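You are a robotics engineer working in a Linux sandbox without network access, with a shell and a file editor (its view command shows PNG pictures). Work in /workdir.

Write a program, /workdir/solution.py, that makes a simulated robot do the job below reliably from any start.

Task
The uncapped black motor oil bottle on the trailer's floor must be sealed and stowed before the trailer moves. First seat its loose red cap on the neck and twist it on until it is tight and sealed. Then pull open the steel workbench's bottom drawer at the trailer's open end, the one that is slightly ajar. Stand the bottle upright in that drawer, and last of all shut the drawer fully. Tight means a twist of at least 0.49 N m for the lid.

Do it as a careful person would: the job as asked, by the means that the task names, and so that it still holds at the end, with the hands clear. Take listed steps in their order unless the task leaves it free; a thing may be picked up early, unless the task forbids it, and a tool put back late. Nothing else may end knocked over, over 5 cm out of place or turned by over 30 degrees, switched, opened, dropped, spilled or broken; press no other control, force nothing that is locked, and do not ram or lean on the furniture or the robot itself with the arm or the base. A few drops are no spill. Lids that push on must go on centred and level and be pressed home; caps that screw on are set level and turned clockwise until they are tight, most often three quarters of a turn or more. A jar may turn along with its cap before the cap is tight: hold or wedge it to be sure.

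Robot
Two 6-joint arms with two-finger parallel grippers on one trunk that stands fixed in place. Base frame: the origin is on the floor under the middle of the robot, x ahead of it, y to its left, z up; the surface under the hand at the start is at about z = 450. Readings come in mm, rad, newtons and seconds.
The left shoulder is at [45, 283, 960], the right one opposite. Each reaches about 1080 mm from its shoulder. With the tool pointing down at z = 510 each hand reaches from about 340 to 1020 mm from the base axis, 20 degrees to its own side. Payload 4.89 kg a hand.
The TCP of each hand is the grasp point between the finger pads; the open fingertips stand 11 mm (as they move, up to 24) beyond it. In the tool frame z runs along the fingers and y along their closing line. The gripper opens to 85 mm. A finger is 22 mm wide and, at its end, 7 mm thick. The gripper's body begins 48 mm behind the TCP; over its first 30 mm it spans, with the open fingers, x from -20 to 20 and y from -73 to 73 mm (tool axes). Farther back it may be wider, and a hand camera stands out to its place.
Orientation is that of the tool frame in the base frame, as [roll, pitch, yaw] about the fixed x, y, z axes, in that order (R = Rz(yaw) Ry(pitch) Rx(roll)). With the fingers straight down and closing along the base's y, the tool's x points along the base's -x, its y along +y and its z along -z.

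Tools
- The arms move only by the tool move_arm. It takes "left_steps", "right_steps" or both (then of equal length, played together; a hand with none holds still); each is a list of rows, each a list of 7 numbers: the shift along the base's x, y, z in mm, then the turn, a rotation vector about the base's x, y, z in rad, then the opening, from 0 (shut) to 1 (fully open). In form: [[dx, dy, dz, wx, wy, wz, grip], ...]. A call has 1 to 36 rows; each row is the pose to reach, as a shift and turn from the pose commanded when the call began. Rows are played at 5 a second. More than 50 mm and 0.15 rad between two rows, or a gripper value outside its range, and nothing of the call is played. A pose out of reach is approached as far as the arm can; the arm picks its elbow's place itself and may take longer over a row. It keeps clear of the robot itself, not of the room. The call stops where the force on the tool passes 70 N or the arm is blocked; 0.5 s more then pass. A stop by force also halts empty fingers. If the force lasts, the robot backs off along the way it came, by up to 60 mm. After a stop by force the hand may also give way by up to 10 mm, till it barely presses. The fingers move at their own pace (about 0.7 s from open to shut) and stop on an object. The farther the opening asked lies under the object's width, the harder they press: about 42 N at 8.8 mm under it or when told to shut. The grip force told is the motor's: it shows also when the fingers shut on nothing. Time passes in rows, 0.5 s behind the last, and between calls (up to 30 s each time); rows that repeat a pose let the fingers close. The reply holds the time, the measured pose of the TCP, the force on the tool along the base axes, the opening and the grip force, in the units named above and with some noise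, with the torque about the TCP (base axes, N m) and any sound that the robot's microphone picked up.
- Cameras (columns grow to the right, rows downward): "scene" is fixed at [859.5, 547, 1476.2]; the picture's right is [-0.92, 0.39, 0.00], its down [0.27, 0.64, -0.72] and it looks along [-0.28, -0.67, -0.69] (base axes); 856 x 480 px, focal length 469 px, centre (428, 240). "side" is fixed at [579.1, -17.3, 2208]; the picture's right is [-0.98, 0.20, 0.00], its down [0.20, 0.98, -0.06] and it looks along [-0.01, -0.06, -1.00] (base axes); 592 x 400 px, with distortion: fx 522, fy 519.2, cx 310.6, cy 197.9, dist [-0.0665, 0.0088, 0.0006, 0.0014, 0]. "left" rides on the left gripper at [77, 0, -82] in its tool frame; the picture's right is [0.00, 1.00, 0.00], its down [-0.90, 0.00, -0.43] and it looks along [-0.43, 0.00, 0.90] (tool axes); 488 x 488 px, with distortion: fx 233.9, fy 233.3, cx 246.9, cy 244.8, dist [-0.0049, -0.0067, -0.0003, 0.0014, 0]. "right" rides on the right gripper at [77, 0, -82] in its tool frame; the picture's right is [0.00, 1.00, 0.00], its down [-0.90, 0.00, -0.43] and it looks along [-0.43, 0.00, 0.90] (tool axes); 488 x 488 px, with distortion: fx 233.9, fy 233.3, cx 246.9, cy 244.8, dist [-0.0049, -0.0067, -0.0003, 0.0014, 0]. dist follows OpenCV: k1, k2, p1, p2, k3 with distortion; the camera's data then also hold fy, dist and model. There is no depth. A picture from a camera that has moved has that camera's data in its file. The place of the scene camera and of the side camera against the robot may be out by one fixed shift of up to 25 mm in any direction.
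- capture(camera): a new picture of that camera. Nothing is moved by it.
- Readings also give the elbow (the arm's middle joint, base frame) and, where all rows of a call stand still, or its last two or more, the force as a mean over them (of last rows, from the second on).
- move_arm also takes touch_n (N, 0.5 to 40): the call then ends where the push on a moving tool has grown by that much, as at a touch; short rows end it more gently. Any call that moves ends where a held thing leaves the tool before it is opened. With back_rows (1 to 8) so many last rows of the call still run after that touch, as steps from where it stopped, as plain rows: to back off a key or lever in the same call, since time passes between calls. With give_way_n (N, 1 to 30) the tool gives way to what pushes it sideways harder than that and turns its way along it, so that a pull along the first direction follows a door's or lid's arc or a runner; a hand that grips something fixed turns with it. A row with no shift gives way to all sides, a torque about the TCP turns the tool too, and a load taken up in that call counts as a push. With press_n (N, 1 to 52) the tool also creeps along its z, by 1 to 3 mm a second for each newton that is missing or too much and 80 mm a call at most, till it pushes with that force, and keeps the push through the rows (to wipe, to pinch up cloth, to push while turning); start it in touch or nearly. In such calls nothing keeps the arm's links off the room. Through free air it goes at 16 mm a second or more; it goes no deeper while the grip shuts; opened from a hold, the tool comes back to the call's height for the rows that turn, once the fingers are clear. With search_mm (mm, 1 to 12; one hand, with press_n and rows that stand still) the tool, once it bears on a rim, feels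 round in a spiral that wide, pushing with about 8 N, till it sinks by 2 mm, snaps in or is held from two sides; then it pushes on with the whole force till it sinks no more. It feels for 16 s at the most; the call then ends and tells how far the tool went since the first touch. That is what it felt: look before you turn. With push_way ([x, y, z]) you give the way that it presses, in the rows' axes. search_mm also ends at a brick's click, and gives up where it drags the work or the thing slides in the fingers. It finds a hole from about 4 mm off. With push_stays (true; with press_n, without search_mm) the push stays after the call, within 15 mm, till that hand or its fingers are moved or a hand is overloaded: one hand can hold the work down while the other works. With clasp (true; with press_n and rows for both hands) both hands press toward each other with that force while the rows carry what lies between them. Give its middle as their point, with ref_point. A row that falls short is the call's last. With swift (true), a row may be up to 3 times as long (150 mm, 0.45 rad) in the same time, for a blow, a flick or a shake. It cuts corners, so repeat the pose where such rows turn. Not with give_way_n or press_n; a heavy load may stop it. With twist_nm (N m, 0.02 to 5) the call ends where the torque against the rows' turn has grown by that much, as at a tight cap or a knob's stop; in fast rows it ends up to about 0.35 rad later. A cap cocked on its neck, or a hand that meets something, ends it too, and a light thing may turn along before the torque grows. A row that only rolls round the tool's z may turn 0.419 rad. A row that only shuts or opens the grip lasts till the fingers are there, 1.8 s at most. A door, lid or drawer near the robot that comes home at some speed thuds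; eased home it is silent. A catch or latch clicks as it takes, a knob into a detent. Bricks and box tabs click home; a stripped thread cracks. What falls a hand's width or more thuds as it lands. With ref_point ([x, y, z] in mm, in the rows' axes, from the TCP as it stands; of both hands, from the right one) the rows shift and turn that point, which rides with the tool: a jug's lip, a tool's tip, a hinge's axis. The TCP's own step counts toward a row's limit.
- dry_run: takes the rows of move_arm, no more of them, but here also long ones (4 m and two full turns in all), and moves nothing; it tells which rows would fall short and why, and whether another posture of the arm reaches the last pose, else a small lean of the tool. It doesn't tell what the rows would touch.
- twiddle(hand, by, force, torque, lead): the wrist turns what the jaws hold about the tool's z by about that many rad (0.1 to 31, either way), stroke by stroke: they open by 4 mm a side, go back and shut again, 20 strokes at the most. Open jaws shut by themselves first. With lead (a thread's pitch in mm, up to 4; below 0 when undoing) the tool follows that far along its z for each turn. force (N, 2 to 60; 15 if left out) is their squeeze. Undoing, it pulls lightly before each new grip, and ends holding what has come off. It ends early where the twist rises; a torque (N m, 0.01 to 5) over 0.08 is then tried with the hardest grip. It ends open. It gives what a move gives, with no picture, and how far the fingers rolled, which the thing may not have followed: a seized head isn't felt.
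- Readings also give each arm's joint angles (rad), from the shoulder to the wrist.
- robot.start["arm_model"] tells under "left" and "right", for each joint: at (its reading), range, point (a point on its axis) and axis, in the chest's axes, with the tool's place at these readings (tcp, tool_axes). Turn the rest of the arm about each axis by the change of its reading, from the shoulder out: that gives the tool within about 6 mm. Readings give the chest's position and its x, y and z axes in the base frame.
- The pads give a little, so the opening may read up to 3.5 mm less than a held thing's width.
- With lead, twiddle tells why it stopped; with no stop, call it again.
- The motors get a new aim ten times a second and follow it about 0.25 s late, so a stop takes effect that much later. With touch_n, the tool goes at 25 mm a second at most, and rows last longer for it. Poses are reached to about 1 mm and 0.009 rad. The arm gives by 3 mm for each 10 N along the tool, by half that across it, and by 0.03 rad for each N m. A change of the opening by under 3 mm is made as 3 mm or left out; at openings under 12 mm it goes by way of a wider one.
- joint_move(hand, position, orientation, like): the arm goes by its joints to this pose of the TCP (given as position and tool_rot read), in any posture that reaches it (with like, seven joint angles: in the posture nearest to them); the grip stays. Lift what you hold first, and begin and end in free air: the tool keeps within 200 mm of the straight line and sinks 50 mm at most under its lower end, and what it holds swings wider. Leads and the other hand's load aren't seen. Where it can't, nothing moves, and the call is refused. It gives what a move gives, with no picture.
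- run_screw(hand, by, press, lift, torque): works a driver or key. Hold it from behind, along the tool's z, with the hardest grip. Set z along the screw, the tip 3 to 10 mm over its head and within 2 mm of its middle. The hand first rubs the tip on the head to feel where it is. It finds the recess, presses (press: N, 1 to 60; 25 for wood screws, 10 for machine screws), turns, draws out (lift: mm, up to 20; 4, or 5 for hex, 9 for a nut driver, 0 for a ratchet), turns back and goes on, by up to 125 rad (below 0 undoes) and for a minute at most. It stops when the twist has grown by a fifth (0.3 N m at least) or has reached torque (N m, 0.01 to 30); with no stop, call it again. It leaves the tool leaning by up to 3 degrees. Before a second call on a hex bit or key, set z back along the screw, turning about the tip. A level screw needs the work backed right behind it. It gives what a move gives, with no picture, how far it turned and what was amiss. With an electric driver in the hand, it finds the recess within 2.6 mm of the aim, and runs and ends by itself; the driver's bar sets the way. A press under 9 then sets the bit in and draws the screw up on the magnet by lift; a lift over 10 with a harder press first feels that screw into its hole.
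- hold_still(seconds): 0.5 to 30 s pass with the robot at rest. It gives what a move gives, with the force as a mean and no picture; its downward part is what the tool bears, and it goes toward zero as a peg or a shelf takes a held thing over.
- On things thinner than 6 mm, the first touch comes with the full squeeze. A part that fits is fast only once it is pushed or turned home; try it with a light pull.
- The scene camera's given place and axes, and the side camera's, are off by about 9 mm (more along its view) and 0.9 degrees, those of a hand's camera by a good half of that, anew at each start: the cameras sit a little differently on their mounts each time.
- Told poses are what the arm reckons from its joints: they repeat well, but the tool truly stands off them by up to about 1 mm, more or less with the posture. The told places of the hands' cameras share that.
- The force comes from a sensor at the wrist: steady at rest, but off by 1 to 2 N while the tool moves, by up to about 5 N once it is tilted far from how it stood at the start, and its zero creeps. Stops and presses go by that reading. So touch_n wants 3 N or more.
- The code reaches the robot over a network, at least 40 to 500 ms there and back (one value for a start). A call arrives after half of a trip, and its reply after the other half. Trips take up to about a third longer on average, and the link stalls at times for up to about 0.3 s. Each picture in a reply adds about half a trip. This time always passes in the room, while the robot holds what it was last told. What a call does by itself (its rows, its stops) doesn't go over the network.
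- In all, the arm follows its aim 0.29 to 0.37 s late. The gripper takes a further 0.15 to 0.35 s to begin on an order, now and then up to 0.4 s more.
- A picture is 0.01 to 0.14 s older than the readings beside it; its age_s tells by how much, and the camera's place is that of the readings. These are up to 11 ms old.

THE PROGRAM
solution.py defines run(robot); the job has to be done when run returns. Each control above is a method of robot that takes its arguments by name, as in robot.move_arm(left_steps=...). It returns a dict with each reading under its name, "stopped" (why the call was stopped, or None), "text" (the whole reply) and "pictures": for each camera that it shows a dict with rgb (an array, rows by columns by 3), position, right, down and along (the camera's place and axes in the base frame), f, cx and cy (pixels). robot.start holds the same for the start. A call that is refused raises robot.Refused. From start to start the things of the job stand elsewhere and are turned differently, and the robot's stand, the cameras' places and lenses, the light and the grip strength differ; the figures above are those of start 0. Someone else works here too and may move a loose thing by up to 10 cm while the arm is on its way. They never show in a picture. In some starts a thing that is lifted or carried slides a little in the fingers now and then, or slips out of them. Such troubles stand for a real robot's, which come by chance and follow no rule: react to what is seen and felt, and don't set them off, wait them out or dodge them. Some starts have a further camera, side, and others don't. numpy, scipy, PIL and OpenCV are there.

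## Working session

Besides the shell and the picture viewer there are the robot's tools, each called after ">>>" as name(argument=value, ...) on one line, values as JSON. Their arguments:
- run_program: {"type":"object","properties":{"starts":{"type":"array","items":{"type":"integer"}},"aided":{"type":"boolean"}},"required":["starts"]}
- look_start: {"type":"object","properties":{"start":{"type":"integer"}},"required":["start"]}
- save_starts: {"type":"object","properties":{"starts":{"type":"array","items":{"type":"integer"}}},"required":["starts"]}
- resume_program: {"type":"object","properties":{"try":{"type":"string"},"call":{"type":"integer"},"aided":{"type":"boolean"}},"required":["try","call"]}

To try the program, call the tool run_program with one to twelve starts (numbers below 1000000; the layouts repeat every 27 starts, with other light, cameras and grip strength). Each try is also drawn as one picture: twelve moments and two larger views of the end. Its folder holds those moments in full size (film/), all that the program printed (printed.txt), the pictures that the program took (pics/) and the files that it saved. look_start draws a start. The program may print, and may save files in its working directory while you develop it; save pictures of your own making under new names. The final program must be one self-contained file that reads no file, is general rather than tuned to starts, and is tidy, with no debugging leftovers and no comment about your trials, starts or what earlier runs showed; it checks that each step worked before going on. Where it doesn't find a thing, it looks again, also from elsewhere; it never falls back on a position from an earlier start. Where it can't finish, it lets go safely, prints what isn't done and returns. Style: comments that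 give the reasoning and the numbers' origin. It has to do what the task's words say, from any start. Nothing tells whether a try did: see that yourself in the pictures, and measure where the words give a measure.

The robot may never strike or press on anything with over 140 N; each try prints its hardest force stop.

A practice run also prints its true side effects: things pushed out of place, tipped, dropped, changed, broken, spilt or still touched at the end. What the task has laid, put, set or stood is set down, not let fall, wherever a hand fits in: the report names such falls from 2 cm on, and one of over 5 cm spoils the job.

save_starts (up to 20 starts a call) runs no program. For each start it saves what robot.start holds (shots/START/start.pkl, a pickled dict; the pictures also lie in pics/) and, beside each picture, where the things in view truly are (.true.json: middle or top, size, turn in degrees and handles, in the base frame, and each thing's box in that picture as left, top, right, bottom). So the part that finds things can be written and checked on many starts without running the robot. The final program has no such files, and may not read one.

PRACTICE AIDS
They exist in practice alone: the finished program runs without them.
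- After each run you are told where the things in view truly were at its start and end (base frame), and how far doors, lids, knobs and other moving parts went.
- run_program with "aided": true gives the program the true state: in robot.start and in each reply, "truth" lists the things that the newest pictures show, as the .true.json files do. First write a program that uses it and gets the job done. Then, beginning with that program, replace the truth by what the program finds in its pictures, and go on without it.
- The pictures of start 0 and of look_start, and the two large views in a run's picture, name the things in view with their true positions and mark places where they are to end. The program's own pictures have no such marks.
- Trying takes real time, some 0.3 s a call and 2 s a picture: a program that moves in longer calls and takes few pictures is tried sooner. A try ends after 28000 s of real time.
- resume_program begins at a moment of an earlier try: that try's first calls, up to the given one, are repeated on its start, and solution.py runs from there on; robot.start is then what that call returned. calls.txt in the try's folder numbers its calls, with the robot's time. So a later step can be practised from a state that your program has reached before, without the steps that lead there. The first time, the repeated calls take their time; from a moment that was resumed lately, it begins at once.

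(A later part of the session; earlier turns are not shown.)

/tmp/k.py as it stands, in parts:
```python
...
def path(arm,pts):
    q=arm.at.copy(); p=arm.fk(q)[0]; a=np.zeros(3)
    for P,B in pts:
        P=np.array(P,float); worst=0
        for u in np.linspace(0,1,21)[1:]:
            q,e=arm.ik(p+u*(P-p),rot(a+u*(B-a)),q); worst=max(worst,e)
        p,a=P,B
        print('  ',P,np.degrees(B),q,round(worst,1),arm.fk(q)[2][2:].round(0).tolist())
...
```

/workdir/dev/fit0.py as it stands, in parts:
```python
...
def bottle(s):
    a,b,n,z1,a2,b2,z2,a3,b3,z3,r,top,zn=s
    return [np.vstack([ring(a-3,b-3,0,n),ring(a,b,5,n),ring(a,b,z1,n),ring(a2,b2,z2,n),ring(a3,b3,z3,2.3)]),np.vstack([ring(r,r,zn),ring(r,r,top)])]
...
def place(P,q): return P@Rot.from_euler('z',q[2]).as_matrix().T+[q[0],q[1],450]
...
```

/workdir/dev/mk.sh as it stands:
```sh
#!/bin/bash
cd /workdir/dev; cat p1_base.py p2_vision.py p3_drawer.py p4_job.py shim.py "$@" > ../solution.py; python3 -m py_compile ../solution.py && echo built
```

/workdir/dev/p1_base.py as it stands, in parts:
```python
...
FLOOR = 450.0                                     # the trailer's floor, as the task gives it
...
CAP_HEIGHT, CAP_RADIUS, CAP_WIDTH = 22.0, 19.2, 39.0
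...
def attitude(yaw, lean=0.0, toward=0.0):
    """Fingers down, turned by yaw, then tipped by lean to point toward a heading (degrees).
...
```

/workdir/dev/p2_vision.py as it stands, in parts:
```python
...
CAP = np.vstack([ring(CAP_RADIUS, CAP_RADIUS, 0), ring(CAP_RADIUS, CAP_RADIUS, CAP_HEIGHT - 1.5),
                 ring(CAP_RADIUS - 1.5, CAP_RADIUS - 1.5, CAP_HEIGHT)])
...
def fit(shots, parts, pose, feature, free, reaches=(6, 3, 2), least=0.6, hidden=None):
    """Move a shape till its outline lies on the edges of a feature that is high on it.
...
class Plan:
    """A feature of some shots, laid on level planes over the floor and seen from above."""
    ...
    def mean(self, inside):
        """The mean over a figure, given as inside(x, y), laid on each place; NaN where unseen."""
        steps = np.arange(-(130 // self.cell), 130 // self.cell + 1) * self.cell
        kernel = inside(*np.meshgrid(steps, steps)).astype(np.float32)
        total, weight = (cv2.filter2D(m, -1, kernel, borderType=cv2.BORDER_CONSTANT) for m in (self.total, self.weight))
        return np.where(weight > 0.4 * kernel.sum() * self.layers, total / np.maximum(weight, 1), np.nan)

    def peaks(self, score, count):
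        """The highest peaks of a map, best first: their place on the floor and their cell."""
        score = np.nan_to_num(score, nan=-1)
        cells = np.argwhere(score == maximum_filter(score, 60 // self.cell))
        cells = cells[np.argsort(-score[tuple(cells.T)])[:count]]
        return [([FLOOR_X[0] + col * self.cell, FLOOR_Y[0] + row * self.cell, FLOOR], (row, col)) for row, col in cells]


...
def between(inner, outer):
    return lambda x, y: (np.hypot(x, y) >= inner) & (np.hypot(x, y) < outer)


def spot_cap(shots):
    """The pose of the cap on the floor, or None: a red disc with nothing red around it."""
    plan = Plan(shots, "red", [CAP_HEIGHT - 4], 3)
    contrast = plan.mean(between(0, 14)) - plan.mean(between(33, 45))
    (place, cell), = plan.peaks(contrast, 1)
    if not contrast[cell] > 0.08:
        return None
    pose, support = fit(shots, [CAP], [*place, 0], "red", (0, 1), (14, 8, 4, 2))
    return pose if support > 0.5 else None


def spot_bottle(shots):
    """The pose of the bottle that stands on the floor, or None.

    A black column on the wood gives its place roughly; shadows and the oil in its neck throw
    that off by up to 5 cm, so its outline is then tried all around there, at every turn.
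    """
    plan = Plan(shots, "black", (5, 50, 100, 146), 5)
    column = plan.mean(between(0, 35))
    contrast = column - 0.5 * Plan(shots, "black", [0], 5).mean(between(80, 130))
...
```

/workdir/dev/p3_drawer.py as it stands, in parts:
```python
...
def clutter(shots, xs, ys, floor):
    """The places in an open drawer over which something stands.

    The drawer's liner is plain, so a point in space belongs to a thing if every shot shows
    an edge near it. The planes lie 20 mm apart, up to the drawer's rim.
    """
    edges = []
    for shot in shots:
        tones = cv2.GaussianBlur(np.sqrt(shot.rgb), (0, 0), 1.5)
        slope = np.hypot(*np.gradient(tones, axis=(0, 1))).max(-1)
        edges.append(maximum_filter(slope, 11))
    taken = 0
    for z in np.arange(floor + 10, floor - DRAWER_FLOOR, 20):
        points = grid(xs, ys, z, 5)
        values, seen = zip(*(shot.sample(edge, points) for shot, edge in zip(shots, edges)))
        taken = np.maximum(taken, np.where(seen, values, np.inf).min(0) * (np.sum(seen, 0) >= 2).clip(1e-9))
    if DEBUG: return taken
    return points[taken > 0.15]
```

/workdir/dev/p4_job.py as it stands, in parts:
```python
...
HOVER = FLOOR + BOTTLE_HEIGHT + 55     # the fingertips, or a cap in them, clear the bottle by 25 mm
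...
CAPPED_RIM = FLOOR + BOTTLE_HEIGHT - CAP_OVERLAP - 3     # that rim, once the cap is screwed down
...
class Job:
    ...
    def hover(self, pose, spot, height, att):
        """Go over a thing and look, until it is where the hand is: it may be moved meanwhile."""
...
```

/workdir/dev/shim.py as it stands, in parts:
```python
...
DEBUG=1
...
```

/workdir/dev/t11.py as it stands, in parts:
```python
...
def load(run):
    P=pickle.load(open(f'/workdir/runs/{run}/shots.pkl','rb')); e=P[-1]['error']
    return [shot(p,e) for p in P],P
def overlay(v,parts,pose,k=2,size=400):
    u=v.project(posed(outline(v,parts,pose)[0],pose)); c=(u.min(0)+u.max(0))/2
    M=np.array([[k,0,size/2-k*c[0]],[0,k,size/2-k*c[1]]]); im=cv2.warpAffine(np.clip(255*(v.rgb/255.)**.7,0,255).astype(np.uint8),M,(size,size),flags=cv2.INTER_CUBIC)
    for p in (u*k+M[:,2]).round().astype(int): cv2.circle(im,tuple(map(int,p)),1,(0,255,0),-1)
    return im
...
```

```bash
cd /workdir/dev; cat p4_job.py shim.py
```

```text
# --------------------------------------------------------------------------------- the job

HOVER = FLOOR + BOTTLE_HEIGHT + 55     # the fingertips, or a cap in them, clear the bottle by 25 mm
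CAP_GRIP = 29.0                        # TCP over the cap's lower rim: fingertips 5 mm off the floor
CAPPED_RIM = FLOOR + BOTTLE_HEIGHT - CAP_OVERLAP - 3     # that rim, once the cap is screwed down

# Outside the trailer: clear of the workbench, its strap, the drawer's path and the left arm.
RIGHT_PARK = np.array([290.0, -215.0, 1100.0])

# Where both hands reach the bottle, the right one from its own side along HOLD_HEADING without
# its wrist meeting the workbench, and where the open drawer doesn't.
WORK_SPOTS = [np.array([x, y, FLOOR]) for x, y in ((590, 75), (690, 110), (740, 170), (560, 170), (640, 210))]
HOLD_HEADING = 45.0
CAP_ROOM = 175.0      # the camera swings 105 mm round the cap; the bottle takes 60 more

# Views of the floor from all sides, which the mounting error needs; and a second round.
LOOKOUTS = [[((620, 100, 950), attitude(0)), ((560, 130, 850), attitude(100, 10, 280)),
             ((480, 120, 830), attitude(0, 30, 180)), ((600, 80, 850), attitude(-100, 10, 80)),
             ((620, 60, 860), attitude(-150, 15, 30))],
            [((750, 200, 950), attitude(0)), ((700, -50, 900), attitude(90)),
             ((480, 0, 900), attitude(0, 15, 180)), ((560, 220, 900), attitude(-90))]]

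HANDLE_GRIP = attitude(0, 75, -90)     # fingers over and under the bar, the wrist a little high
CARRY = attitude(110, 25, -70)         # upright, the hand would not reach over the drawer's rim


def wrapped(degrees):
    """The same direction of a line, between -90 and 90 degrees."""
    return (degrees + 90) % 180 - 90


class Job:
    def __init__(self, robot):
        self.robot = robot
        self.left, self.right = Hand(robot, "left"), Hand(robot, "right")
        self.error = None             # the left camera's mounting error
        self.bottle = self.cap = None # poses, as last seen
        self.handle = None            # the pose of the handle's near end, as last seen or left
        self.shut_y = None            # where a shut drawer has its handle

    # ---- looking and getting about

    def shot(self):
        picture = self.robot.capture(camera="left")["pictures"]["left"]
        return Shot(picture, self.left, np.zeros(6) if self.error is None else self.error)

    def travel(self, place, att):
        """Take the left hand to a pose, passing over the bottle's height."""
        left = self.left
        if left.place[2] < HOVER - 3:
            left.move(at_height(left.place, HOVER))
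        left.move(at_height(place, max(place[2], HOVER)), att)
        if place[2] < HOVER:
            left.move(np.array(place, float))

    def shot_from(self, place, att):
        self.travel(place, att)
        return self.shot()

    def survey(self, with_cap=True):
        """Find the bottle, and the cap, on the floor."""
        self.left.set_opening(FULL_OPENING)
        self.bottle = self.cap = None
        for lookouts in LOOKOUTS:
            shots = [self.shot_from(*lookout) for lookout in lookouts]
            if self.error is None:
                self.error = mounting_error(shots)
            # All shots together; or singly, the newest first, if something was moved meanwhile.
            for some in [shots] + [[shot] for shot in shots[::-1]]:
                if self.bottle is None:
                    self.bottle = spot_bottle(some)
                if self.cap is None and with_cap:
                    self.cap = spot_cap(some)
            if self.bottle is not None and (self.cap is not None or not with_cap):
                return
        raise Trouble(f"the {'bottle' if self.bottle is None else 'cap'} is nowhere to be seen")

    def hover(self, pose, spot, height, att):
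        """Go over a thing and look, until it is where the hand is: it may be moved meanwhile."""
        for _ in range(4):
            shot = self.shot_from(at_height(pose, height), att(pose))
            seen = spot([shot])
            if seen is None:
                break
            if apart(seen, pose) < 5:
                return seen, shot
            pose = seen
        raise Trouble("a thing is no longer where it was seen")

    def grasp(self, place, width):
        """Lower the open left hand round a thing and take it."""
        left = self.left
        if left.feel(place, 5):
            raise Trouble("the fingers met something on their way down")
        left.set_opening(0)
        if not left.holds(width):
            raise Trouble(f"the fingers shut to {left.opening} mm, not on {width}")

    def release(self, width):
        """Open the left hand just clear of a thing, so that nothing next to it is touched, and rise."""
        left = self.left
        left.set_opening(width + 22)
        left.move(left.place + [0, 0, 60], step=15)

    # ---- capping

    def work_spot(self):
        """The first work spot that leaves room round the cap, and a free way there for the bottle."""
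        def slack(spot):
            right_arm = spot - 450 * heading(HOLD_HEADING)
            passing = min(BOTTLE_RADIUS + CAP_RADIUS + 15, apart(self.cap, self.bottle))
            return min(apart_from_line(self.cap, spot, right_arm) - CAP_ROOM,
                       apart_from_line(self.cap, self.bottle, spot) - passing, 0)
        return max(WORK_SPOTS, key=slack)

    def place_bottle(self):
        """Bring the bottle to a work spot, turned for the right hand; it is full, so low and slow."""
        left = self.left

        def across(bottle):
            return attitude(wrapped(np.degrees(bottle[3])))

        for _ in range(4):
            self.bottle, shot = self.hover(self.bottle, spot_bottle, HOVER, across)
            cap = spot_cap([shot])
            self.cap = self.cap if cap is None else cap
            spot, turn = self.work_spot(), HOLD_HEADING - wrapped(np.degrees(self.bottle[3]))
            if apart(self.bottle, spot) < 10 and abs(wrapped(turn)) < 5:
                return
            grip = FLOOR + BOTTLE_HEIGHT - 1      # the fingertips end 9 mm over the shoulder
            left.move(at_height(self.bottle, HOVER), across(self.bottle))
            self.grasp(at_height(self.bottle, grip), NECK_WIDTH)
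            left.move(left.place + [0, 0, 9], step=2)        # 3 mm of that are the arm's sag
            left.move(at_height(spot, left.place[2]), step=8)
            left.move(att=attitude(HOLD_HEADING), turn=0.06)
            left.feel(at_height(spot, grip - 8), 0.6 * BOTTLE_WEIGHT, step=1.5)
            self.release(NECK_WIDTH)
            left.set_opening(FULL_OPENING)
            self.bottle = np.array([*spot, np.radians(HOLD_HEADING)])
        raise Trouble("the bottle does not come to stand at the work spot")

    def hold_bottle(self):
        """Clamp the bottle's flat sides with the right hand, low down and from its narrow end."""
        right = self.right
        way = HOLD_HEADING + wrapped(np.degrees(self.bottle[3]) - HOLD_HEADING)
        grip = at_height(self.bottle, FLOOR + 95) - 30 * heading(way)     # the palm stays 15 mm off
        att = attitude(way, 62, way)
        right.move(np.array([400.0, -150.0, 900.0]), attitude(0))
        right.move(grip - 100 * heading(way) + [0, 0, 200], attitude(way, 30, way))
        right.move(grip - 80 * heading(way), att)
        if right.feel(grip, 5):
            raise Trouble("the right hand met something beside the bottle")
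        right.set_opening(0)
        if not right.holds(BOTTLE_THICKNESS):
            raise Trouble("the right hand did not get hold of the bottle")

    def park_right(self):
        right = self.right
        if right.place[2] < HOVER:
            right.set_opening(FULL_OPENING)
            way = np.degrees(np.arctan2(right.axes[1, 2], right.axes[0, 2]))
            right.move(right.place - 80 * heading(way), step=15)
            right.move(right.place - 20 * heading(way) + [0, 0, 200], attitude(way, 30, way))
            right.move(np.array([400.0, -150.0, 900.0]), attitude(0))
        if np.linalg.norm(right.place - RIGHT_PARK) > 10:
            right.move(RIGHT_PARK, attitude(0))

    def find_neck(self):
        """The held bottle's axis, from two opposite sides: what is left of the camera's error cancels."""
        right = self.right
        boxes = [np.array(list(itertools.product(*spans))) @ right.axes.T + right.place
                 for spans in (((-14, 14), (-45, 45), (-50, 28)), ((-40, 40), (-78, 78), (-200, -30)))]

        def by_right_hand(shot, points):
            hulls = [cv2.convexHull(shot.project(box).astype(np.float32)) for box in boxes]
            return np.array([any(cv2.pointPolygonTest(hull, tuple(pixel), False) > 0 for hull in hulls)
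                             for pixel in shot.project(points)])

        shots = [self.shot_from(at_height(self.bottle, HOVER), attitude(yaw)) for yaw in (120, -60)]
        pose, support = fit(shots, BOTTLE, self.bottle, "black", (0, 1, 3), least=0.3, hidden=by_right_hand)
        if DEBUG: print('neck',pose,support,[fit([s], BOTTLE, pose, "black", (0, 1), least=0.3, hidden=by_right_hand) for s in shots],'before',self.bottle,'hidden none',fit(shots, BOTTLE, pose, "black", (0, 1, 3)))
        if support < 0.4 or apart(pose, self.bottle) > 6:
            raise Trouble("the neck is not where the bottle was clamped")
        self.bottle = pose

    def cap_in_hand(self):
        """Where the middle of the held cap's lower rim lies, in the tool's axes."""
        left = self.left
        pose, support = fit([self.shot()], [CAP], [*(left.place - [0, 0, CAP_GRIP]), 0], "red", (0, 1, 2),
                            (10, 5, 3, 2), least=0.3)
        if DEBUG: print('in hand',(pose[:3] - left.place) @ left.axes,support)
        return (pose[:3] - left.place) @ left.axes

    def take_cap(self):
        """Pick the cap up, dead centre, after a look from two opposite sides."""
        left, height = self.left, FLOOR + 70

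        def roomy(cap):
            if apart_from_line(cap, self.bottle, self.bottle[:3] - 450 * heading(HOLD_HEADING)) < CAP_ROOM - 5:
                raise Trouble("the cap lies too near the bottle")
            return attitude(-90)

        self.cap, _ = self.hover(self.cap, spot_cap, HOVER, roomy)
        self.cap, first = self.hover(self.cap, spot_cap, height, roomy)
        left.move(att=attitude(90))
        second = self.shot()
        other = spot_cap([second])
        if other is None or apart(other, self.cap) > 4:
            raise Trouble("the cap was moved")
        if DEBUG: print('cap',self.cap,other,fit([first, second], [CAP], other, "red", (0, 1, 2)))
        self.cap, _ = fit([first, second], [CAP], other, "red", (0, 1))
        left.set_opening(CAP_WIDTH + 22)
        left.settle(at_height(self.cap, height - 10))
        self.grasp(at_height(self.cap, FLOOR + CAP_GRIP), CAP_WIDTH)

    def seat_cap(self):
        """Carry the cap over the neck and lower it on, level and centred."""
        left = self.left
        taken = self.cap_in_hand()
        self.travel(at_height(self.bottle, HOVER), attitude(120))
        if not left.holds(CAP_WIDTH):
            raise Trouble("the cap slipped out")
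        slid = self.cap_in_hand() - taken
        top = FLOOR + BOTTLE_HEIGHT + CAP_GRIP
        left.settle(at_height(self.bottle, top + 8), attitude(120))
        touched = left.feel(at_height(self.bottle, top - CAP_OVERLAP - 10), 5, step=1.5)
        if DEBUG: print('seat',slid,touched,left.place,left.force)
        if touched and left.place[2] > top - CAP_OVERLAP + 5:
            left.play([np.zeros(6)] * 4, press_n=10, search_mm=5)
            if DEBUG: print('search',left.place,left.force,left.stopped)
        if not touched or abs(left.place[2] - (top - CAP_OVERLAP)) > 5:
            raise Trouble("the cap did not go over the neck")

    def tighten_cap(self):
        """Run the cap down its thread, clockwise, and pull it tight while reading the twist."""
        left = self.left

        def clockwise(angle, step):
            return [[0, 0, 0, 0, 0, -a] for a in np.arange(step, angle + 1e-6, step)[:36]]

        def regrip():
            left.set_opening(CAP_WIDTH + 14)
            left.move(att=attitude(120))
            left.set_opening(0)
            if not left.holds(CAP_WIDTH):
                raise Trouble("the cap is no longer between the fingers")

        left.rest()
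        zero, turned, height = left.torque[2], 0.0, left.place[2]
        left.play([np.zeros(6)] * 4, press_n=8)
        while True:
            # The wrist ends at -2.95 rad; 0.7 of that is kept for tightening.
            room, before = left.joints[-1] + 2.25, left.att[2]
            if room < 0.5:
                regrip()
                continue
            ran = left.play(clockwise(min(room, 2.8), 0.14), press_n=8, twist_nm=0.15)
            turned += before - left.att[2]
            if DEBUG: print('turned',turned,left.place,left.force,left.torque,left.stopped)
            if not ran:
                break
            if turned > 6 * np.pi:
                raise Trouble("the cap turns without coming tight")

        # Aim 0.2 N m over what is asked, against the sensor's noise (0.03) and creep.
        twists = [0.0]
        while twists[-1] < TIGHT + 0.2 and len(twists) < 14:
            left.play([[0, 0, 0, 0, 0, -0.05]] * 2)
            twists.append(left.torque[2] - zero)
        if DEBUG: print('twists',np.round(twists,2),left.place[2]-height,turned)
        if max(twists) < TIGHT + 0.07:
            raise Trouble(f"the cap took only {max(twists):.2f} N m")
        print(f"Cap tight: {max(twists):.2f} N m after {turned:.1f} rad.")
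        self.release(CAP_WIDTH)

    def cap_bottle(self):
        self.park_right()
        self.survey()
        self.place_bottle()
        self.hold_bottle()
        self.find_neck()
        self.take_cap()
        self.seat_cap()
        self.tighten_cap()
        self.park_right()

    # ---- the drawer

    def find_handle(self):
        """Find the bottom drawer's handle; the one above it tells where a shut drawer has it."""
        self.left.set_opening(FULL_OPENING)
        for x, y in ((600, -170), (660, -140)):
            shots = [self.shot_from((x, y, z), attitude(90, 72, -90)) for z in (1050, 970, 890, 810)]
            handles = spot_handles(shots)
            if len(handles) >= 2:
                self.handle, self.shut_y = handles[0], self.on_handle(handles[1])[1]
                return self.on_handle(self.handle)[1] - self.shut_y
        raise Trouble("the drawers' handles are nowhere to be seen")

    @staticmethod
    def on_handle(handle):
        """The place to grip: 170 mm along the bar keeps the camera beside the hand off the strap."""
        return posed(np.array([170.0, 0, 0]), handle)

    def grip_handle(self):
        left = self.left
        fingers = rotation(HANDLE_GRIP).as_matrix()[:, 2]
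        # The bar lies 10 mm beyond the TCP: on the pads, with the tips 8 mm short of the drawer.
        grip = self.on_handle(self.handle) - 10 * fingers
        left.move(grip - 70 * fingers + [0, 0, 30], HANDLE_GRIP)
        left.set_opening(40)
        left.move(grip - 50 * fingers)
        if left.feel(grip, 6):
            raise Trouble("the fingers met something short of the handle")
        left.set_opening(0)
        if not 8 < left.opening < 22:
            raise Trouble("the fingers did not shut on the handle")

    def slide_drawer(self, distance, force=None):
        """Move the gripped drawer along its runners, out or in; True if that force ended it."""
        left = self.left
        start = left.place
        place = start + distance * heading(90 + np.degrees(self.handle[3]))
        try:
            return left.feel(place, force) if force else left.move(place, step=10)
        finally:
            self.handle[:2] += (left.place - start)[:2]

    def leave_handle(self):
        left = self.left
        left.set_opening(40)
        left.move(left.place - 60 * left.axes[:, 2], step=15)

    def open_drawer(self):
        left = self.left
        ajar = self.find_handle()
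        if DEBUG: print('handle',self.handle,ajar)
        if ajar < 10:
            raise Trouble("the bottom drawer here is not the one that is ajar")
        self.grip_handle()
        self.slide_drawer(30)
        for _ in range(3):
            if self.slide_drawer(150, 20):
                break
        out = self.on_handle(self.handle)[1] - self.shut_y
        if not 8 < left.opening < 22 or out < 250:
            raise Trouble(f"the drawer came out only {out:.0f} mm")
        print(f"Drawer open: {out:.0f} mm.")
        self.leave_handle()

    def free_places(self):
        """Places in the open drawer for the bottle, the roomiest first."""
        left = self.left
        x, y, z = self.handle[:3] + [DRAWER_SIDE, DRAWER_FRONT, DRAWER_FLOOR]
        left.move(at_height(left.place, z + 400))
        left.set_opening(FULL_OPENING)
        shots = [self.shot_from((x + dx, y + dy, z + 360), attitude(90, 25, -90))
                 for dx, dy in ((150, 10), (230, -80), (80, -80))]
        # The walls, and the handles that overhang the drawer's back, bound the choice; 220 mm
        # from the near side is as far as the hand reaches over the rim.
        back, wall = self.shut_y + BAR_DEPTH / 2, BOTTLE_RADIUS + 25
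        things = clutter(shots, (x + 25, x + 350), (back, y - 20), z)
        if DEBUG: np.save('taken.npy',things); print('inside',x,y,z,back); things=grid((x + 25, x + 350), (back, y - 20), z,5)[things>.15]
        places = grid((x + wall, x + 220), (back + wall, y - wall), z, 10).reshape(-1, 3)
        room = np.array([np.hypot(*(things - place)[:, :2].T).min(initial=400) for place in places])
        from_walls = np.minimum.reduce([places[:, 0] - x, places[:, 1] - back, y - places[:, 1]])
        order = np.argsort(-np.minimum(room, from_walls + 10) + 0.05 * places[:, 0])
        if DEBUG: print('place',places[order[0]],room[order[0]])
        return [places[k] for k in order if room[k] > BOTTLE_RADIUS + 10]

    def stow_bottle(self):
        left = self.left
        places = self.free_places()
        if not places:
            raise Trouble("the drawer has no room for the bottle")
        fingers = rotation(CARRY).as_matrix()[:, 2]
        # The pads' middle, 14 mm beyond the TCP, goes on the cap's middle.
        hang = np.array([0, 0, CAPPED_RIM - FLOOR + CAP_HEIGHT / 2]) - 10 * fingers
        left.move(at_height(self.bottle, left.place[2]))
        self.bottle, _ = self.hover(self.bottle, spot_bottle, HOVER + 20, lambda pose: attitude(45))
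        left.move(self.bottle[:3] + hang + [0, 0, 50], CARRY)
        left.set_opening(CAP_WIDTH + 22)
        self.grasp(self.bottle[:3] + hang, CAP_WIDTH)
        left.rest()
        empty = left.force[2]
        left.move(left.place + [0, 0, 15], step=3)
        left.rest()
        if DEBUG: print('weight',empty-left.force[2])
        if empty - left.force[2] < BOTTLE_WEIGHT / 2:
            raise Trouble("the bottle did not come up with its cap")
        over = self.handle[2] + DRAWER_RIM + 30 + hang[2]
        left.move(at_height(left.place, over), step=20)
        left.move(at_height(places[0] + hang, over), step=15)
        if DEBUG: self.shot()
        left.move(places[0] + hang + [0, 0, 25], step=15)
        touched = left.feel(places[0] + hang - [0, 0, 15], 0.6 * BOTTLE_WEIGHT, step=2)
        if DEBUG: print('down',touched,left.place-hang,left.force)
        if not touched or not left.holds(CAP_WIDTH):
            raise Trouble("the bottle did not come to stand in the drawer")
        self.release(CAP_WIDTH)
        if DEBUG: self.shot()
        left.move(left.place + [0, 100, 120])
        left.move(at_height(self.on_handle(self.handle) + [0, 80, 0], left.place[2]))

    def shut_drawer(self):
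        left = self.left
        self.grip_handle()
        self.slide_drawer(self.shut_y + 30 - self.on_handle(self.handle)[1])
        home = self.slide_drawer(-50, 35)
        if DEBUG: print('home',home,left.place,left.force,self.on_handle(self.handle)[1]-self.shut_y)
        self.leave_handle()
        left.move(left.place + [0, 150, 60])
        ajar = self.find_handle()
        if ajar > 3:
            raise Trouble(f"the drawer is still {ajar:.0f} mm ajar")
        print(f"Drawer shut: flush within {abs(ajar):.1f} mm.")
        left.move(np.array([600.0, 0.0, 950.0]), attitude(0))

    def let_go(self):
        pass


def run(robot):
    job = Job(robot)
    for step in (job.cap_bottle, job.open_drawer, job.stow_bottle, job.shut_drawer):
        try:
            step()
        except (Trouble, robot.Refused) as trouble:
            print("Not done:", step.__name__, trouble)
            if DEBUG: job.shot(); robot.capture(camera='scene')
            return


# ---- development shim
import pickle
DEBUG=1
np.set_printoptions(precision=2,suppress=True,linewidth=200)
_log=open('log.txt','w'); _shots=[]; _n=[0]
_init=Shot.__init__
def _si(self,picture,hand,error):
    _init(self,picture,hand,error)
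    _shots.append(dict(picture,left_pose=(hand.place,hand.axes),left_opening=hand.opening,error=error,call=_n[0],truth=_truth[0]))
    _log.write(f'   shot {len(_shots)-1}\n')
Shot.__init__=_si
_truth=[None]
class _R:
    def __init__(s,r): s.r=r; s.start=r.start; s.Refused=r.Refused
    def __getattr__(s,name):
        f=getattr(s.r,name)
        def g(**kw):
            import traceback
            out=f(**kw); _n[0]+=1
            if name=='capture':
                _truth[0]=out.get('truth'); return out
            h='right' if 'right_steps' in kw else 'left'
            who='>'.join(fr.name for fr in traceback.extract_stack()[:-1] if fr.name not in('play','_go','run','<module>') and 'solution' in fr.filename)
            rows=kw.get(h+'_steps',[])
            extra=[t for t in out['text'].split('\n') if any(w in t for w in('reach','sound','heard','thud','click'))]
            _log.write(f"{_n[0]} t={out.get('time_s')} {who} {h} n={len(rows)} { {k:v for k,v in kw.items() if 'steps' not in k} } p={out.get(h+'_position')} F={out.get(h+'_ft_force')} T={out.get(h+'_ft_torque')} o={out.get(h+'_opening')} q6={out.get(h+'_joint angles',[0])[-1]} {out['stopped'] or ''} {extra or ''}\n"); _log.flush()
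            return out
        return g
_run=run
def run(robot):
    try: _run(_R(robot))
    finally: pickle.dump(_shots,open('shots.pkl','wb'))
```

```bash
cd /workdir/dev; python3 - <<'E'
import re
s=open('p2_vision.py').read()
old=s[s.index('def spot_cap(shots):'):s.index('def spot_bottle(shots):')]
new='''def spot_cap(shots, rim=FLOOR):
    """The pose of the cap with its lower rim at that height, or None: a lone red disc."""
    plan = Plan(shots, "red", [rim - FLOOR + CAP_HEIGHT - 4], 3)
    contrast = plan.mean(between(0, 14)) - plan.mean(between(33, 45))
    (place, cell), = plan.peaks(contrast, 1)
    if not contrast[cell] > 0.08:
        return None
    pose, support = fit(shots, [CAP], [*place[:2], rim, 0], "red", (0, 1), (14, 8, 4, 2))
    if DEBUG > 1: print('   cap', rim, contrast[cell].round(2), pose, round(support, 2))
    return pose if support > 0.5 else None


'''
s=s.replace(old,new)
open('p2_vision.py','w').write(s)
s=open('p4_job.py').read()
s=s.replace('''        self.bottle, _ = self.hover(self.bottle, spot_bottle, HOVER + 20, lambda pose: attitude(45))
''','''        cap, _ = self.hover(self.bottle, lambda shots: spot_cap(shots, CAPPED_RIM), HOVER + 20, lambda pose: attitude(90))
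        self.bottle[:2] = cap[:2]
''')
s=s.replace('[things>.15]','[things>.22]')
open('p4_job.py','w').write(s)
E
sed -i 's/taken > 0.15/taken > 0.22/' p3_drawer.py; ./mk.sh; cat t11.py; cat t6.py; cat ../runs/013_start0/log.txt | cut -c1-260 | tail -50
```

```text
built
import t6
from t6 import *
exec(open('p3_drawer.py').read(),t6.__dict__)
def load(run):
    P=pickle.load(open(f'/workdir/runs/{run}/shots.pkl','rb')); e=P[-1]['error']
    return [shot(p,e) for p in P],P
def overlay(v,parts,pose,k=2,size=400):
    u=v.project(posed(outline(v,parts,pose)[0],pose)); c=(u.min(0)+u.max(0))/2
    M=np.array([[k,0,size/2-k*c[0]],[0,k,size/2-k*c[1]]]); im=cv2.warpAffine(np.clip(255*(v.rgb/255.)**.7,0,255).astype(np.uint8),M,(size,size),flags=cv2.INTER_CUBIC)
    for p in (u*k+M[:,2]).round().astype(int): cv2.circle(im,tuple(map(int,p)),1,(0,255,0),-1)
    return im
if __name__=='__main__':
    S,P=load('012_start0'); ims=[]
    for v in S[-4:-1]:
        print(spot_cap([v]),fit([v],[CAP],[500,250,450,0],'red',(0,1)))
        ims.append(overlay(v,[CAP],np.array([500,250,450,0]),4))
    cv2.imwrite('/tmp/m.png',np.hstack(ims)[...,::-1])
import pickle,time,numpy as np,types,sys
exec(open('p1_base.py').read()+open('p2_vision.py').read())
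np.set_printoptions(precision=2,suppress=True,linewidth=200)
def shot(p,err=np.zeros(6)):
    h=types.SimpleNamespace(place=p['left_pose'][0],axes=p['left_pose'][1],opening=p['left_opening']); return Shot(p,h,err)
C=pickle.load(open('cal007.pkl','rb'))
if __name__=='__main__':
  for s in C:
    P=pickle.load(open(f'../runs/007_start{s}/mypics.pkl','rb'))
    b=[t for p in P for t in p['truth'] if t['name']=='motor oil bottle'][0]; b=np.array([*b['centre'][:2],450,np.radians(b['yaw'])])
    print(s,C[s][:3],np.degrees(C[s][3:6]))
    for sub in ([0,1,2,3,4,5,6],[0,1,3,4,6],[0,1,3,6],[1,2,3,6]):
        t=time.time(); e=mounting_error([shot(P[i]) for i in sub]); print('   ',sub,e[:3],np.degrees(e[3:]),round(time.time()-t,1))
    e=mounting_error([shot(P[i]) for i in [0,1,3,4,6]])
    for i in range(10):
        S=shot(P[i],e); t=time.time(); q=spot_bottle([S]); t1=time.time(); c=spot_cap([S])
        print('   ',i,None if q is None else np.r_[(q-b)[:2],(np.degrees(q[3]-b[3])+90)%180-90],None if c is None else c[:2],round(t1-t,2),round(time.time()-t1,2))
57 t=102.8 cap_bottle>seat_cap>feel left n=22 {'touch_n': 5} p=[588.9, 73.5, 687.0] F=[-0.9, 0.6, 0.9] T=[-0.07, 0.05, 0.01] o=39.1 q6=2.466 stopped in row 19 (left hand): the force on the tool changed by as much as was asked; the commanded pose now lies on th
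58 t=103.9 cap_bottle>tighten_cap>rest left n=0 {'seconds': 0.5} p=[588.9, 73.5, 687.0] F=[-0.6, 0.5, 1.0] T=[-0.09, 0.09, 0.03] o=39.1 q6=2.466  
59 t=105.4 cap_bottle>tighten_cap left n=4 {'press_n': 8} p=[588.9, 73.4, 687.0] F=[-2.1, 1.4, 7.0] T=[-0.08, 0.11, 0.02] o=39.1 q6=2.466  
60 t=110.1 cap_bottle>tighten_cap left n=20 {'press_n': 8, 'twist_nm': 0.15} p=[588.6, 74.2, 685.2] F=[-3.5, 1.6, 5.4] T=[0.01, 0.07, 0.05] o=39.1 q6=-0.333  
61 t=113.2 cap_bottle>tighten_cap left n=13 {'press_n': 8, 'twist_nm': 0.15} p=[589.1, 74.0, 684.2] F=[-1.1, 1.3, 0.0] T=[-0.01, 0.0, -0.36] o=39.1 q6=-1.895 stopped in row 13 (left hand): the torque grew by the amount asked; the commanded pose is now the meas
62 t=114.3 cap_bottle>tighten_cap left n=2 {} p=[589.5, 73.6, 684.2] F=[-0.5, 0.1, 0.3] T=[-0.25, 0.04, 0.38] o=39.1 q6=-1.925  
63 t=115.4 cap_bottle>tighten_cap left n=2 {} p=[589.6, 73.5, 684.2] F=[0.0, -0.1, 0.2] T=[-0.23, 0.1, 0.45] o=39.1 q6=-1.981  
64 t=116.5 cap_bottle>tighten_cap left n=2 {} p=[590.0, 73.4, 684.1] F=[-0.1, -0.2, 0.4] T=[-0.23, 0.13, 0.51] o=39.1 q6=-2.03  
65 t=117.6 cap_bottle>tighten_cap left n=2 {} p=[590.1, 73.3, 684.1] F=[-0.2, -0.2, 0.1] T=[-0.24, 0.04, 0.67] o=39.1 q6=-2.08  
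66 t=118.7 cap_bottle>tighten_cap left n=2 {} p=[589.8, 73.4, 684.1] F=[0.8, -0.4, -0.1] T=[-0.21, 0.0, 0.74] o=39.1 q6=-2.131  
67 t=120.6 cap_bottle>tighten_cap>release>set_opening left n=3 {} p=[590.0, 73.7, 684.0] F=[-0.3, 0.1, 0.1] T=[-0.01, -0.05, 0.01] o=60.7 q6=-2.131  
68 t=122.0 cap_bottle>tighten_cap>release>move left n=4 {} p=[589.5, 73.9, 744.9] F=[-0.4, 0.1, 0.2] T=[-0.01, -0.05, 0.0] o=60.7 q6=-2.131  
69 t=123.9 cap_bottle>park_right>set_opening right n=3 {} p=[570.1, 51.6, 544.1] F=[1.8, -2.5, -0.3] T=[0.19, 0.07, 0.38] o=85.2 q6=-0.201  
70 t=125.8 cap_bottle>park_right>move right n=6 {} p=[516.3, -7.9, 543.7] F=[1.9, -2.1, -0.4] T=[0.18, 0.08, 0.34] o=85.2 q6=-0.246  
71 t=127.7 cap_bottle>park_right>move right n=6 {} p=[502.8, -22.3, 744.1] F=[0.6, -1.5, -0.6] T=[0.22, 0.04, 0.07] o=85.2 q6=-0.361  
72 t=130.4 cap_bottle>park_right>move right n=10 {} p=[400.1, -151.0, 900.3] F=[0.1, 0.3, -0.3] T=[-0.05, 0.03, -0.03] o=85.2 q6=0.354  
73 t=132.3 cap_bottle>park_right>move right n=6 {} p=[290.0, -214.5, 1099.5] F=[-0.1, -0.1, 0.2] T=[0.01, 0.01, -0.02] o=85.2 q6=0.278  
74 t=134.0 open_drawer>find_handle>set_opening left n=3 {} p=[589.4, 73.7, 744.8] F=[-0.8, 0.1, -0.1] T=[-0.01, -0.12, 0.01] o=84.7 q6=-2.131  
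75 t=138.1 open_drawer>find_handle>shot_from>travel>move left n=17 {} p=[593.9, -32.5, 877.3] F=[0.4, 0.3, 0.9] T=[0.0, 0.04, -0.07] o=84.7 q6=-0.34  
76 t=142.2 open_drawer>find_handle>shot_from>travel>move left n=17 {} p=[598.4, -138.9, 1011.0] F=[0.3, 1.1, 2.0] T=[0.08, 0.02, -0.1] o=84.7 q6=1.737  
77 t=143.9 open_drawer>find_handle>shot_from>travel>move left n=5 {} p=[600.4, -169.6, 1049.6] F=[0.5, 1.6, 1.6] T=[0.04, 0.02, -0.14] o=84.7 q6=2.471  
   shot 14
79 t=145.1 open_drawer>find_handle>shot_from>travel>move left n=2 {} p=[599.8, -170.2, 970.3] F=[0.3, 1.4, 1.5] T=[0.03, 0.0, -0.09] o=84.7 q6=2.499  
   shot 15
81 t=146.5 open_drawer>find_handle>shot_from>travel>move left n=3 {} p=[599.9, -170.0, 889.9] F=[0.6, 1.4, 1.9] T=[0.09, 0.01, -0.14] o=84.7 q6=2.484  
   shot 16
83 t=147.7 open_drawer>find_handle>shot_from>travel>move left n=2 {} p=[600.4, -169.8, 809.7] F=[0.6, 1.0, 1.6] T=[0.07, 0.01, -0.13] o=84.7 q6=2.482  
   shot 17
85 t=152.1 open_drawer>grip_handle>move left n=12 {} p=[640.1, -292.3, 886.4] F=[1.0, 2.0, 1.8] T=[0.05, 0.03, -0.21] o=84.7 q6=1.141  
86 t=154.0 open_drawer>grip_handle>set_opening left n=3 {} p=[640.1, -292.2, 886.3] F=[0.9, 1.7, 1.7] T=[0.04, 0.03, -0.19] o=40.3 q6=1.143  
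87 t=155.1 open_drawer>grip_handle>move left n=2 {} p=[639.9, -312.4, 850.9] F=[0.9, 1.9, 1.9] T=[0.07, 0.02, -0.17] o=40.3 q6=1.162  
88 t=157.8 open_drawer>grip_handle>feel left n=10 {'touch_n': 6} p=[641.5, -359.7, 838.1] F=[0.5, 1.6, 1.8] T=[0.07, 0.01, -0.12] o=40.3 q6=1.203  
89 t=159.5 open_drawer>grip_handle>set_opening left n=3 {} p=[641.4, -359.7, 837.9] F=[0.4, 2.4, 2.0] T=[-0.43, -0.14, 0.1] o=15.1 q6=1.218  
90 t=160.8 open_drawer>slide_drawer>move left n=3 {} p=[641.3, -330.6, 838.1] F=[5.2, -3.0, 1.6] T=[-0.36, 0.12, -0.35] o=15.1 q6=1.203  
91 t=167.5 open_drawer>slide_drawer>feel left n=30 {'touch_n': 20} p=[640.9, -180.4, 838.2] F=[4.0, -1.1, 1.2] T=[-0.63, -0.22, 0.23] o=15.1 q6=1.018  
92 t=172.7 open_drawer>slide_drawer>feel left n=30 {'touch_n': 20} p=[640.6, -79.7, 838.1] F=[5.6, -2.1, 1.6] T=[-0.56, -0.15, -0.25] o=14.9 q6=0.764 stopped in row 23 (left hand): the force on the tool changed by as much as was asked; the commanded pose now l
93 t=175.0 open_drawer>leave_handle>set_opening left n=3 {} p=[640.6, -79.7, 838.1] F=[0.3, 1.3, 1.8] T=[0.07, -0.01, -0.11] o=40.3 q6=0.768  
94 t=176.5 open_drawer>leave_handle>move left n=4 {} p=[639.2, -20.2, 852.0] F=[0.7, 1.7, 1.6] T=[0.05, 0.01, -0.16] o=40.3 q6=0.461  
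95 t=178.0 stow_bottle>free_places>move left n=4 {} p=[638.9, -20.2, 1011.3] F=[0.6, 1.1, 1.5] T=[0.04, 0.0, -0.16] o=40.3 q6=0.456  
96 t=179.9 stow_bottle>free_places>set_opening left n=3 {} p=[639.0, -20.3, 1011.3] F=[0.7, 1.4, 1.4] T=[0.02, 0.01, -0.17] o=85.2 q6=0.456  
97 t=184.2 stow_bottle>free_places>shot_from>travel>move left n=18 {} p=[607.2, -119.0, 970.7] F=[0.4, 0.1, 1.3] T=[0.03, 0.05, -0.03] o=85.2 q6=2.087  
   shot 18
99 t=185.8 stow_bottle>free_places>shot_from>travel>move left n=4 {} p=[687.2, -209.0, 970.3] F=[0.1, 0.3, 1.4] T=[-0.01, 0.02, -0.02] o=85.2 q6=2.152  
   shot 19
101 t=187.4 stow_bottle>free_places>shot_from>travel>move left n=4 {} p=[538.5, -208.3, 970.3] F=[0.1, 0.4, 0.9] T=[-0.01, 0.01, -0.03] o=85.2 q6=2.265  
   shot 20
103 t=189.9 stow_bottle>move left n=8 {} p=[587.6, 73.9, 970.0] F=[0.6, 0.2, 0.9] T=[0.01, 0.05, -0.05] o=85.2 q6=1.791  
104 t=192.3 stow_bottle>hover>shot_from>travel>move left n=9 {} p=[589.6, 74.5, 748.6] F=[-0.4, 0.2, 0.2] T=[-0.03, -0.05, 0.03] o=85.2 q6=1.147  
   shot 21
   shot 22
```

>>> run_program(starts=[0], aided=true)

```text
start 0: the program ran to its end; ended at 103 s after 59 calls; force stops 0; side effects: oil bottle is still touched; oil bottle/cap is still touched; picture: runs/014_start0/film.png
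truly, at the start (base frame, mm): motor oil bottle middle [631.0, 198.0, 561.0], turned -43.0 degrees; steel workbench near bottom drawer middle [713.0, -532.0, 696.0], slid to 40.0 (shut 0.0, open 320.0); tie-down strap middle [375.0, -479.0, 975.0]; plywood board middle [830.0, 592.0, 880.0], turned -80.0 degrees
truly, at the end (base frame, mm): motor oil bottle middle [591.0, 75.0, 562.0], turned 43.0 degrees; steel workbench near bottom drawer middle [713.0, -532.0, 696.0], slid to 40.0 (shut 0.0, open 320.0); lid middle [591.0, 75.0, 669.0], turned -60.0 degrees; grease sachet middle [480.0, -350.0, 454.0]; bag of rivets middle [679.0, -368.0, 455.0]
truly, parts that move: steel workbench near bottom drawer slides from 0 (shut) to 320 (open) mm: 40 at the start, 40 to 40 on the way, 40 at the end
neck [590.11  74.69 450.     0.77] 0.7398843930635838 [(array([590.04,  74.33, 450.  ,   0.77]), 0.8372093023255814), (array([590.4 ,  75.58, 450.  ,   0.77]), 0.7954545454545454)] before [590.88  75.31 450.     0.76] hidden none (array([590.13,  74.63, 450.  ,   0.77]), 0.5017543859649123)
cap [500.23 249.29 450.     0.  ] [499.39 249.75 450.     0.  ] (array([499.62, 249.49, 450.62,   0.  ]), 0.775)
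in hand [ 0.42  0.1  27.3 ] 1.0
in hand [ 1.45 -0.8  22.15] 0.7619047619047619
seat [ 1.03 -0.9  -5.15] True [590.1  75.  681. ] [0.3 1.  0.5]
Not done: cap_bottle the cap did not go over the neck
```

```bash
cd /workdir/dev; cut -c1-250 ../runs/014_start0/log.txt | tail -22; cat > /tmp/v.py <<'E'
import sys; sys.path.insert(0,'/workdir/dev')
import os; os.chdir('/workdir/dev')
import pickle,numpy as np,cv2
run=sys.argv[1]; idx=[int(a) for a in sys.argv[2:]]
P=pickle.load(open(f'/workdir/runs/{run}/shots.pkl','rb')); print(len(P))
ims=[np.clip(255*(P[i]['rgb']/255.)**.75,0,255).astype(np.uint8) for i in idx]
for im,i in zip(ims,idx): cv2.putText(im,str(i%len(P)),(5,20),0,.7,(255,255,0),2)
n=min(len(ims),4) if len(ims)!=6 else 3
while len(ims)%n: ims.append(ims[0]*0)
cv2.imwrite('/tmp/m.png',np.vstack([np.hstack(ims[k:k+n]) for k in range(0,len(ims),n)])[...,::-1])
E
python3 /tmp/v.py 014_start0 -3 -2 -1
```

```text
37 t=74.1 cap_bottle>take_cap>hover>shot_from>travel>move left n=5 {} p=[498.7, 250.4, 727.8] F=[-0.4, -0.4, 0.2] T=[0.05, -0.09, 0.02] o=85.2 q6=-1.482  
   shot 9
39 t=75.2 cap_bottle>take_cap>hover>shot_from>travel>move left n=1 {} p=[499.6, 250.1, 728.1] F=[-0.1, -0.2, 0.1] T=[0.02, -0.02, 0.01] o=85.2 q6=-1.496  
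40 t=77.0 cap_bottle>take_cap>hover>shot_from>travel>move left n=6 {} p=[498.6, 250.8, 519.3] F=[-0.5, -0.3, 0.1] T=[0.03, -0.07, 0.02] o=85.2 q6=-1.497  
   shot 10
42 t=81.3 cap_bottle>take_cap>move left n=17 {} p=[498.8, 250.5, 519.3] F=[0.0, -0.5, 0.3] T=[0.07, 0.0, 0.01] o=85.2 q6=0.831  
43 t=83.2 cap_bottle>take_cap>move left n=6 {} p=[498.9, 250.5, 519.4] F=[-0.2, -0.1, 0.1] T=[0.02, -0.03, 0.0] o=85.2 q6=1.649  
   shot 11
45 t=85.0 cap_bottle>take_cap>set_opening left n=3 {} p=[498.9, 250.5, 519.4] F=[-0.3, -0.2, -0.2] T=[0.03, -0.03, 0.01] o=61.2 q6=1.649  
46 t=85.9 cap_bottle>take_cap>settle>move left n=1 {} p=[499.7, 249.5, 510.3] F=[0.0, -0.3, -0.1] T=[0.03, 0.01, 0.02] o=61.2 q6=1.651  
47 t=88.0 cap_bottle>take_cap>grasp>feel left n=7 {'touch_n': 5} p=[500.1, 249.9, 479.4] F=[-0.4, 0.2, 0.3] T=[-0.03, -0.05, 0.03] o=61.2 q6=1.651  
48 t=89.9 cap_bottle>take_cap>grasp>set_opening left n=3 {} p=[500.0, 249.9, 479.2] F=[-0.3, -0.2, 0.3] T=[0.02, -0.04, 0.02] o=39.1 q6=1.651  
   shot 12
50 t=92.1 cap_bottle>seat_cap>travel>move left n=7 {} p=[499.4, 249.8, 727.3] F=[-0.5, 0.5, -0.1] T=[-0.08, -0.07, 0.0] o=39.1 q6=1.653  
51 t=93.8 cap_bottle>seat_cap>travel>move left n=5 {} p=[590.0, 74.1, 728.9] F=[-0.4, 0.3, -0.1] T=[-0.05, -0.03, 0.01] o=39.1 q6=2.457  
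   shot 13
53 t=94.8 cap_bottle>seat_cap>settle>move left n=1 {} p=[590.8, 75.4, 709.7] F=[-0.3, 0.1, 0.8] T=[-0.02, -0.03, 0.02] o=39.1 q6=2.454  
54 t=95.7 cap_bottle>seat_cap>settle>move left n=1 {} p=[589.5, 74.9, 709.8] F=[0.0, -0.1, 0.5] T=[0.02, 0.01, 0.02] o=39.1 q6=2.456  
55 t=96.6 cap_bottle>seat_cap>settle>move left n=1 {} p=[590.5, 74.6, 709.8] F=[-0.3, 0.1, 0.2] T=[-0.03, -0.05, 0.02] o=39.1 q6=2.468  
56 t=97.5 cap_bottle>seat_cap>settle>move left n=1 {} p=[590.4, 74.5, 710.7] F=[0.0, 0.0, 0.2] T=[-0.01, 0.0, 0.0] o=39.1 q6=2.456  
57 t=102.5 cap_bottle>seat_cap>feel left n=23 {'touch_n': 5} p=[590.1, 75.0, 681.0] F=[0.3, 1.0, 0.5] T=[-0.05, 0.03, 0.01] o=39.1 q6=2.456 stopped in row 22 (left hand): the force on the tool changed by as much as was asked; the commanded pose now l
   shot 14
15
```

View /tmp/m.png

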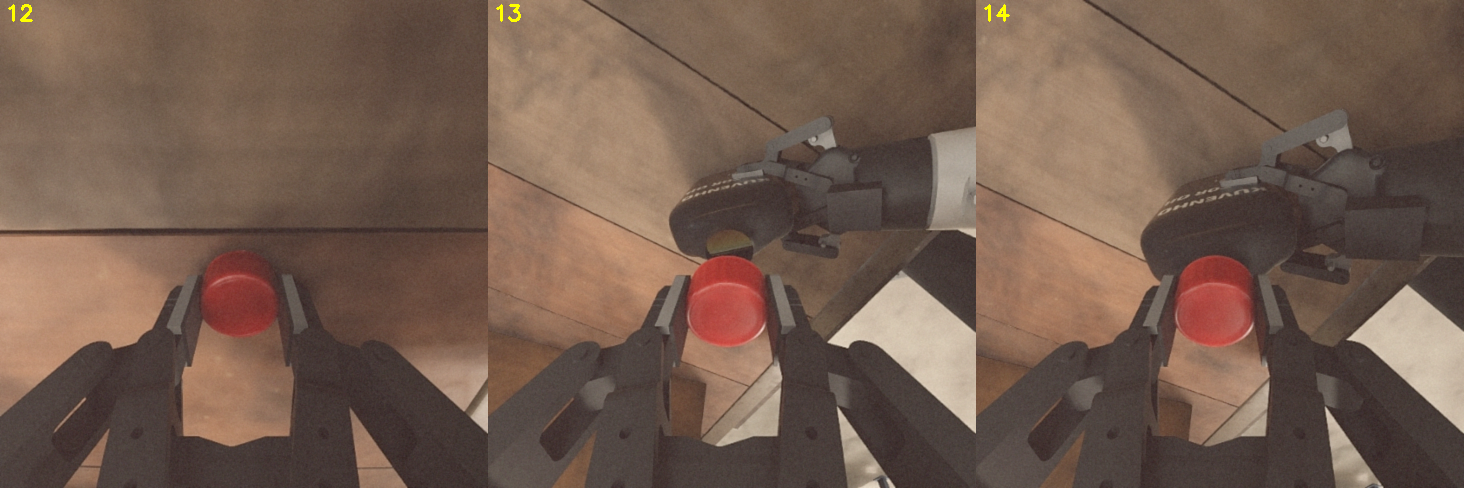

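```bash
cd /workdir/dev; python3 - <<'E'
import pickle,numpy as np
P=pickle.load(open('../runs/014_start0/shots.pkl','rb'))
for i in (11,12,13,14):
    print(i,P[i]['left_pose'][0])
    for t in P[i]['truth'] or []:
        if 'bottle' in t['name'] or 'lid' in t['name'] or 'cap' in t['name']: print('   ',t)
E
cat > t12.py <<'E'
from t11 import *
t6.DEBUG=0
S,P=load('014_start0'); ims=[]
for v in S[12:15]:
    p,s=fit([v],[CAP],[*(v.tcp-[0,0,29]),0],'red',(0,1,2),(10,5,3,2),least=.3)
    print((p[:3]-v.tcp)@v.tool,s)
    ims.append(overlay(v,[CAP],p,4,480))
cv2.imwrite('/tmp/m.png',np.hstack(ims)[...,::-1])
E
python3 t12.py
```

```text
11 [498.9 250.5 519.4]
    {'name': 'motor oil bottle', 'centre': [591.0, 75.0, 561.0], 'size': [117.0, 58.0, 223.0], 'yaw': 43.0, 'tilt': 0, 'foot_top_z': [450.0, 673.0]}
    {'name': 'lid', 'centre': [500.0, 250.0, 461.0], 'size': [40.0, 40.0, 22.0], 'yaw': -90.0, 'tilt': 0, 'foot_top_z': [450.0, 472.0]}
12 [500.  249.9 479.2]
    {'name': 'motor oil bottle', 'centre': [591.0, 75.0, 561.0], 'size': [117.0, 58.0, 223.0], 'yaw': 43.0, 'tilt': 0, 'foot_top_z': [450.0, 673.0]}
    {'name': 'lid', 'centre': [501.0, 250.0, 461.0], 'size': [40.0, 40.0, 22.0], 'yaw': -90.0, 'tilt': 0, 'foot_top_z': [450.0, 472.0]}
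13 [590.   74.1 728.9]
    {'name': 'motor oil bottle', 'centre': [591.0, 75.0, 561.0], 'size': [117.0, 58.0, 223.0], 'yaw': 43.0, 'tilt': 0, 'foot_top_z': [450.0, 673.0]}
    {'name': 'lid', 'centre': [591.0, 74.0, 717.0], 'size': [40.0, 40.0, 22.0], 'yaw': -60.0, 'tilt': 0, 'foot_top_z': [706.0, 728.0]}
14 [590.1  75.  681. ]
    {'name': 'motor oil bottle', 'centre': [591.0, 75.0, 562.0], 'size': [117.0, 58.0, 223.0], 'yaw': 43.0, 'tilt': 0, 'foot_top_z': [450.0, 673.0]}
    {'name': 'lid', 'centre': [591.0, 75.0, 669.0], 'size': [40.0, 40.0, 22.0], 'yaw': -60.0, 'tilt': 0, 'foot_top_z': [657.0, 680.0]}
[ 0.42  0.1  27.3 ] 1.0
[ 1.45 -0.8  22.15] 0.7619047619047619
[ 0.17 -0.67 23.18] 0.7380952380952381
```

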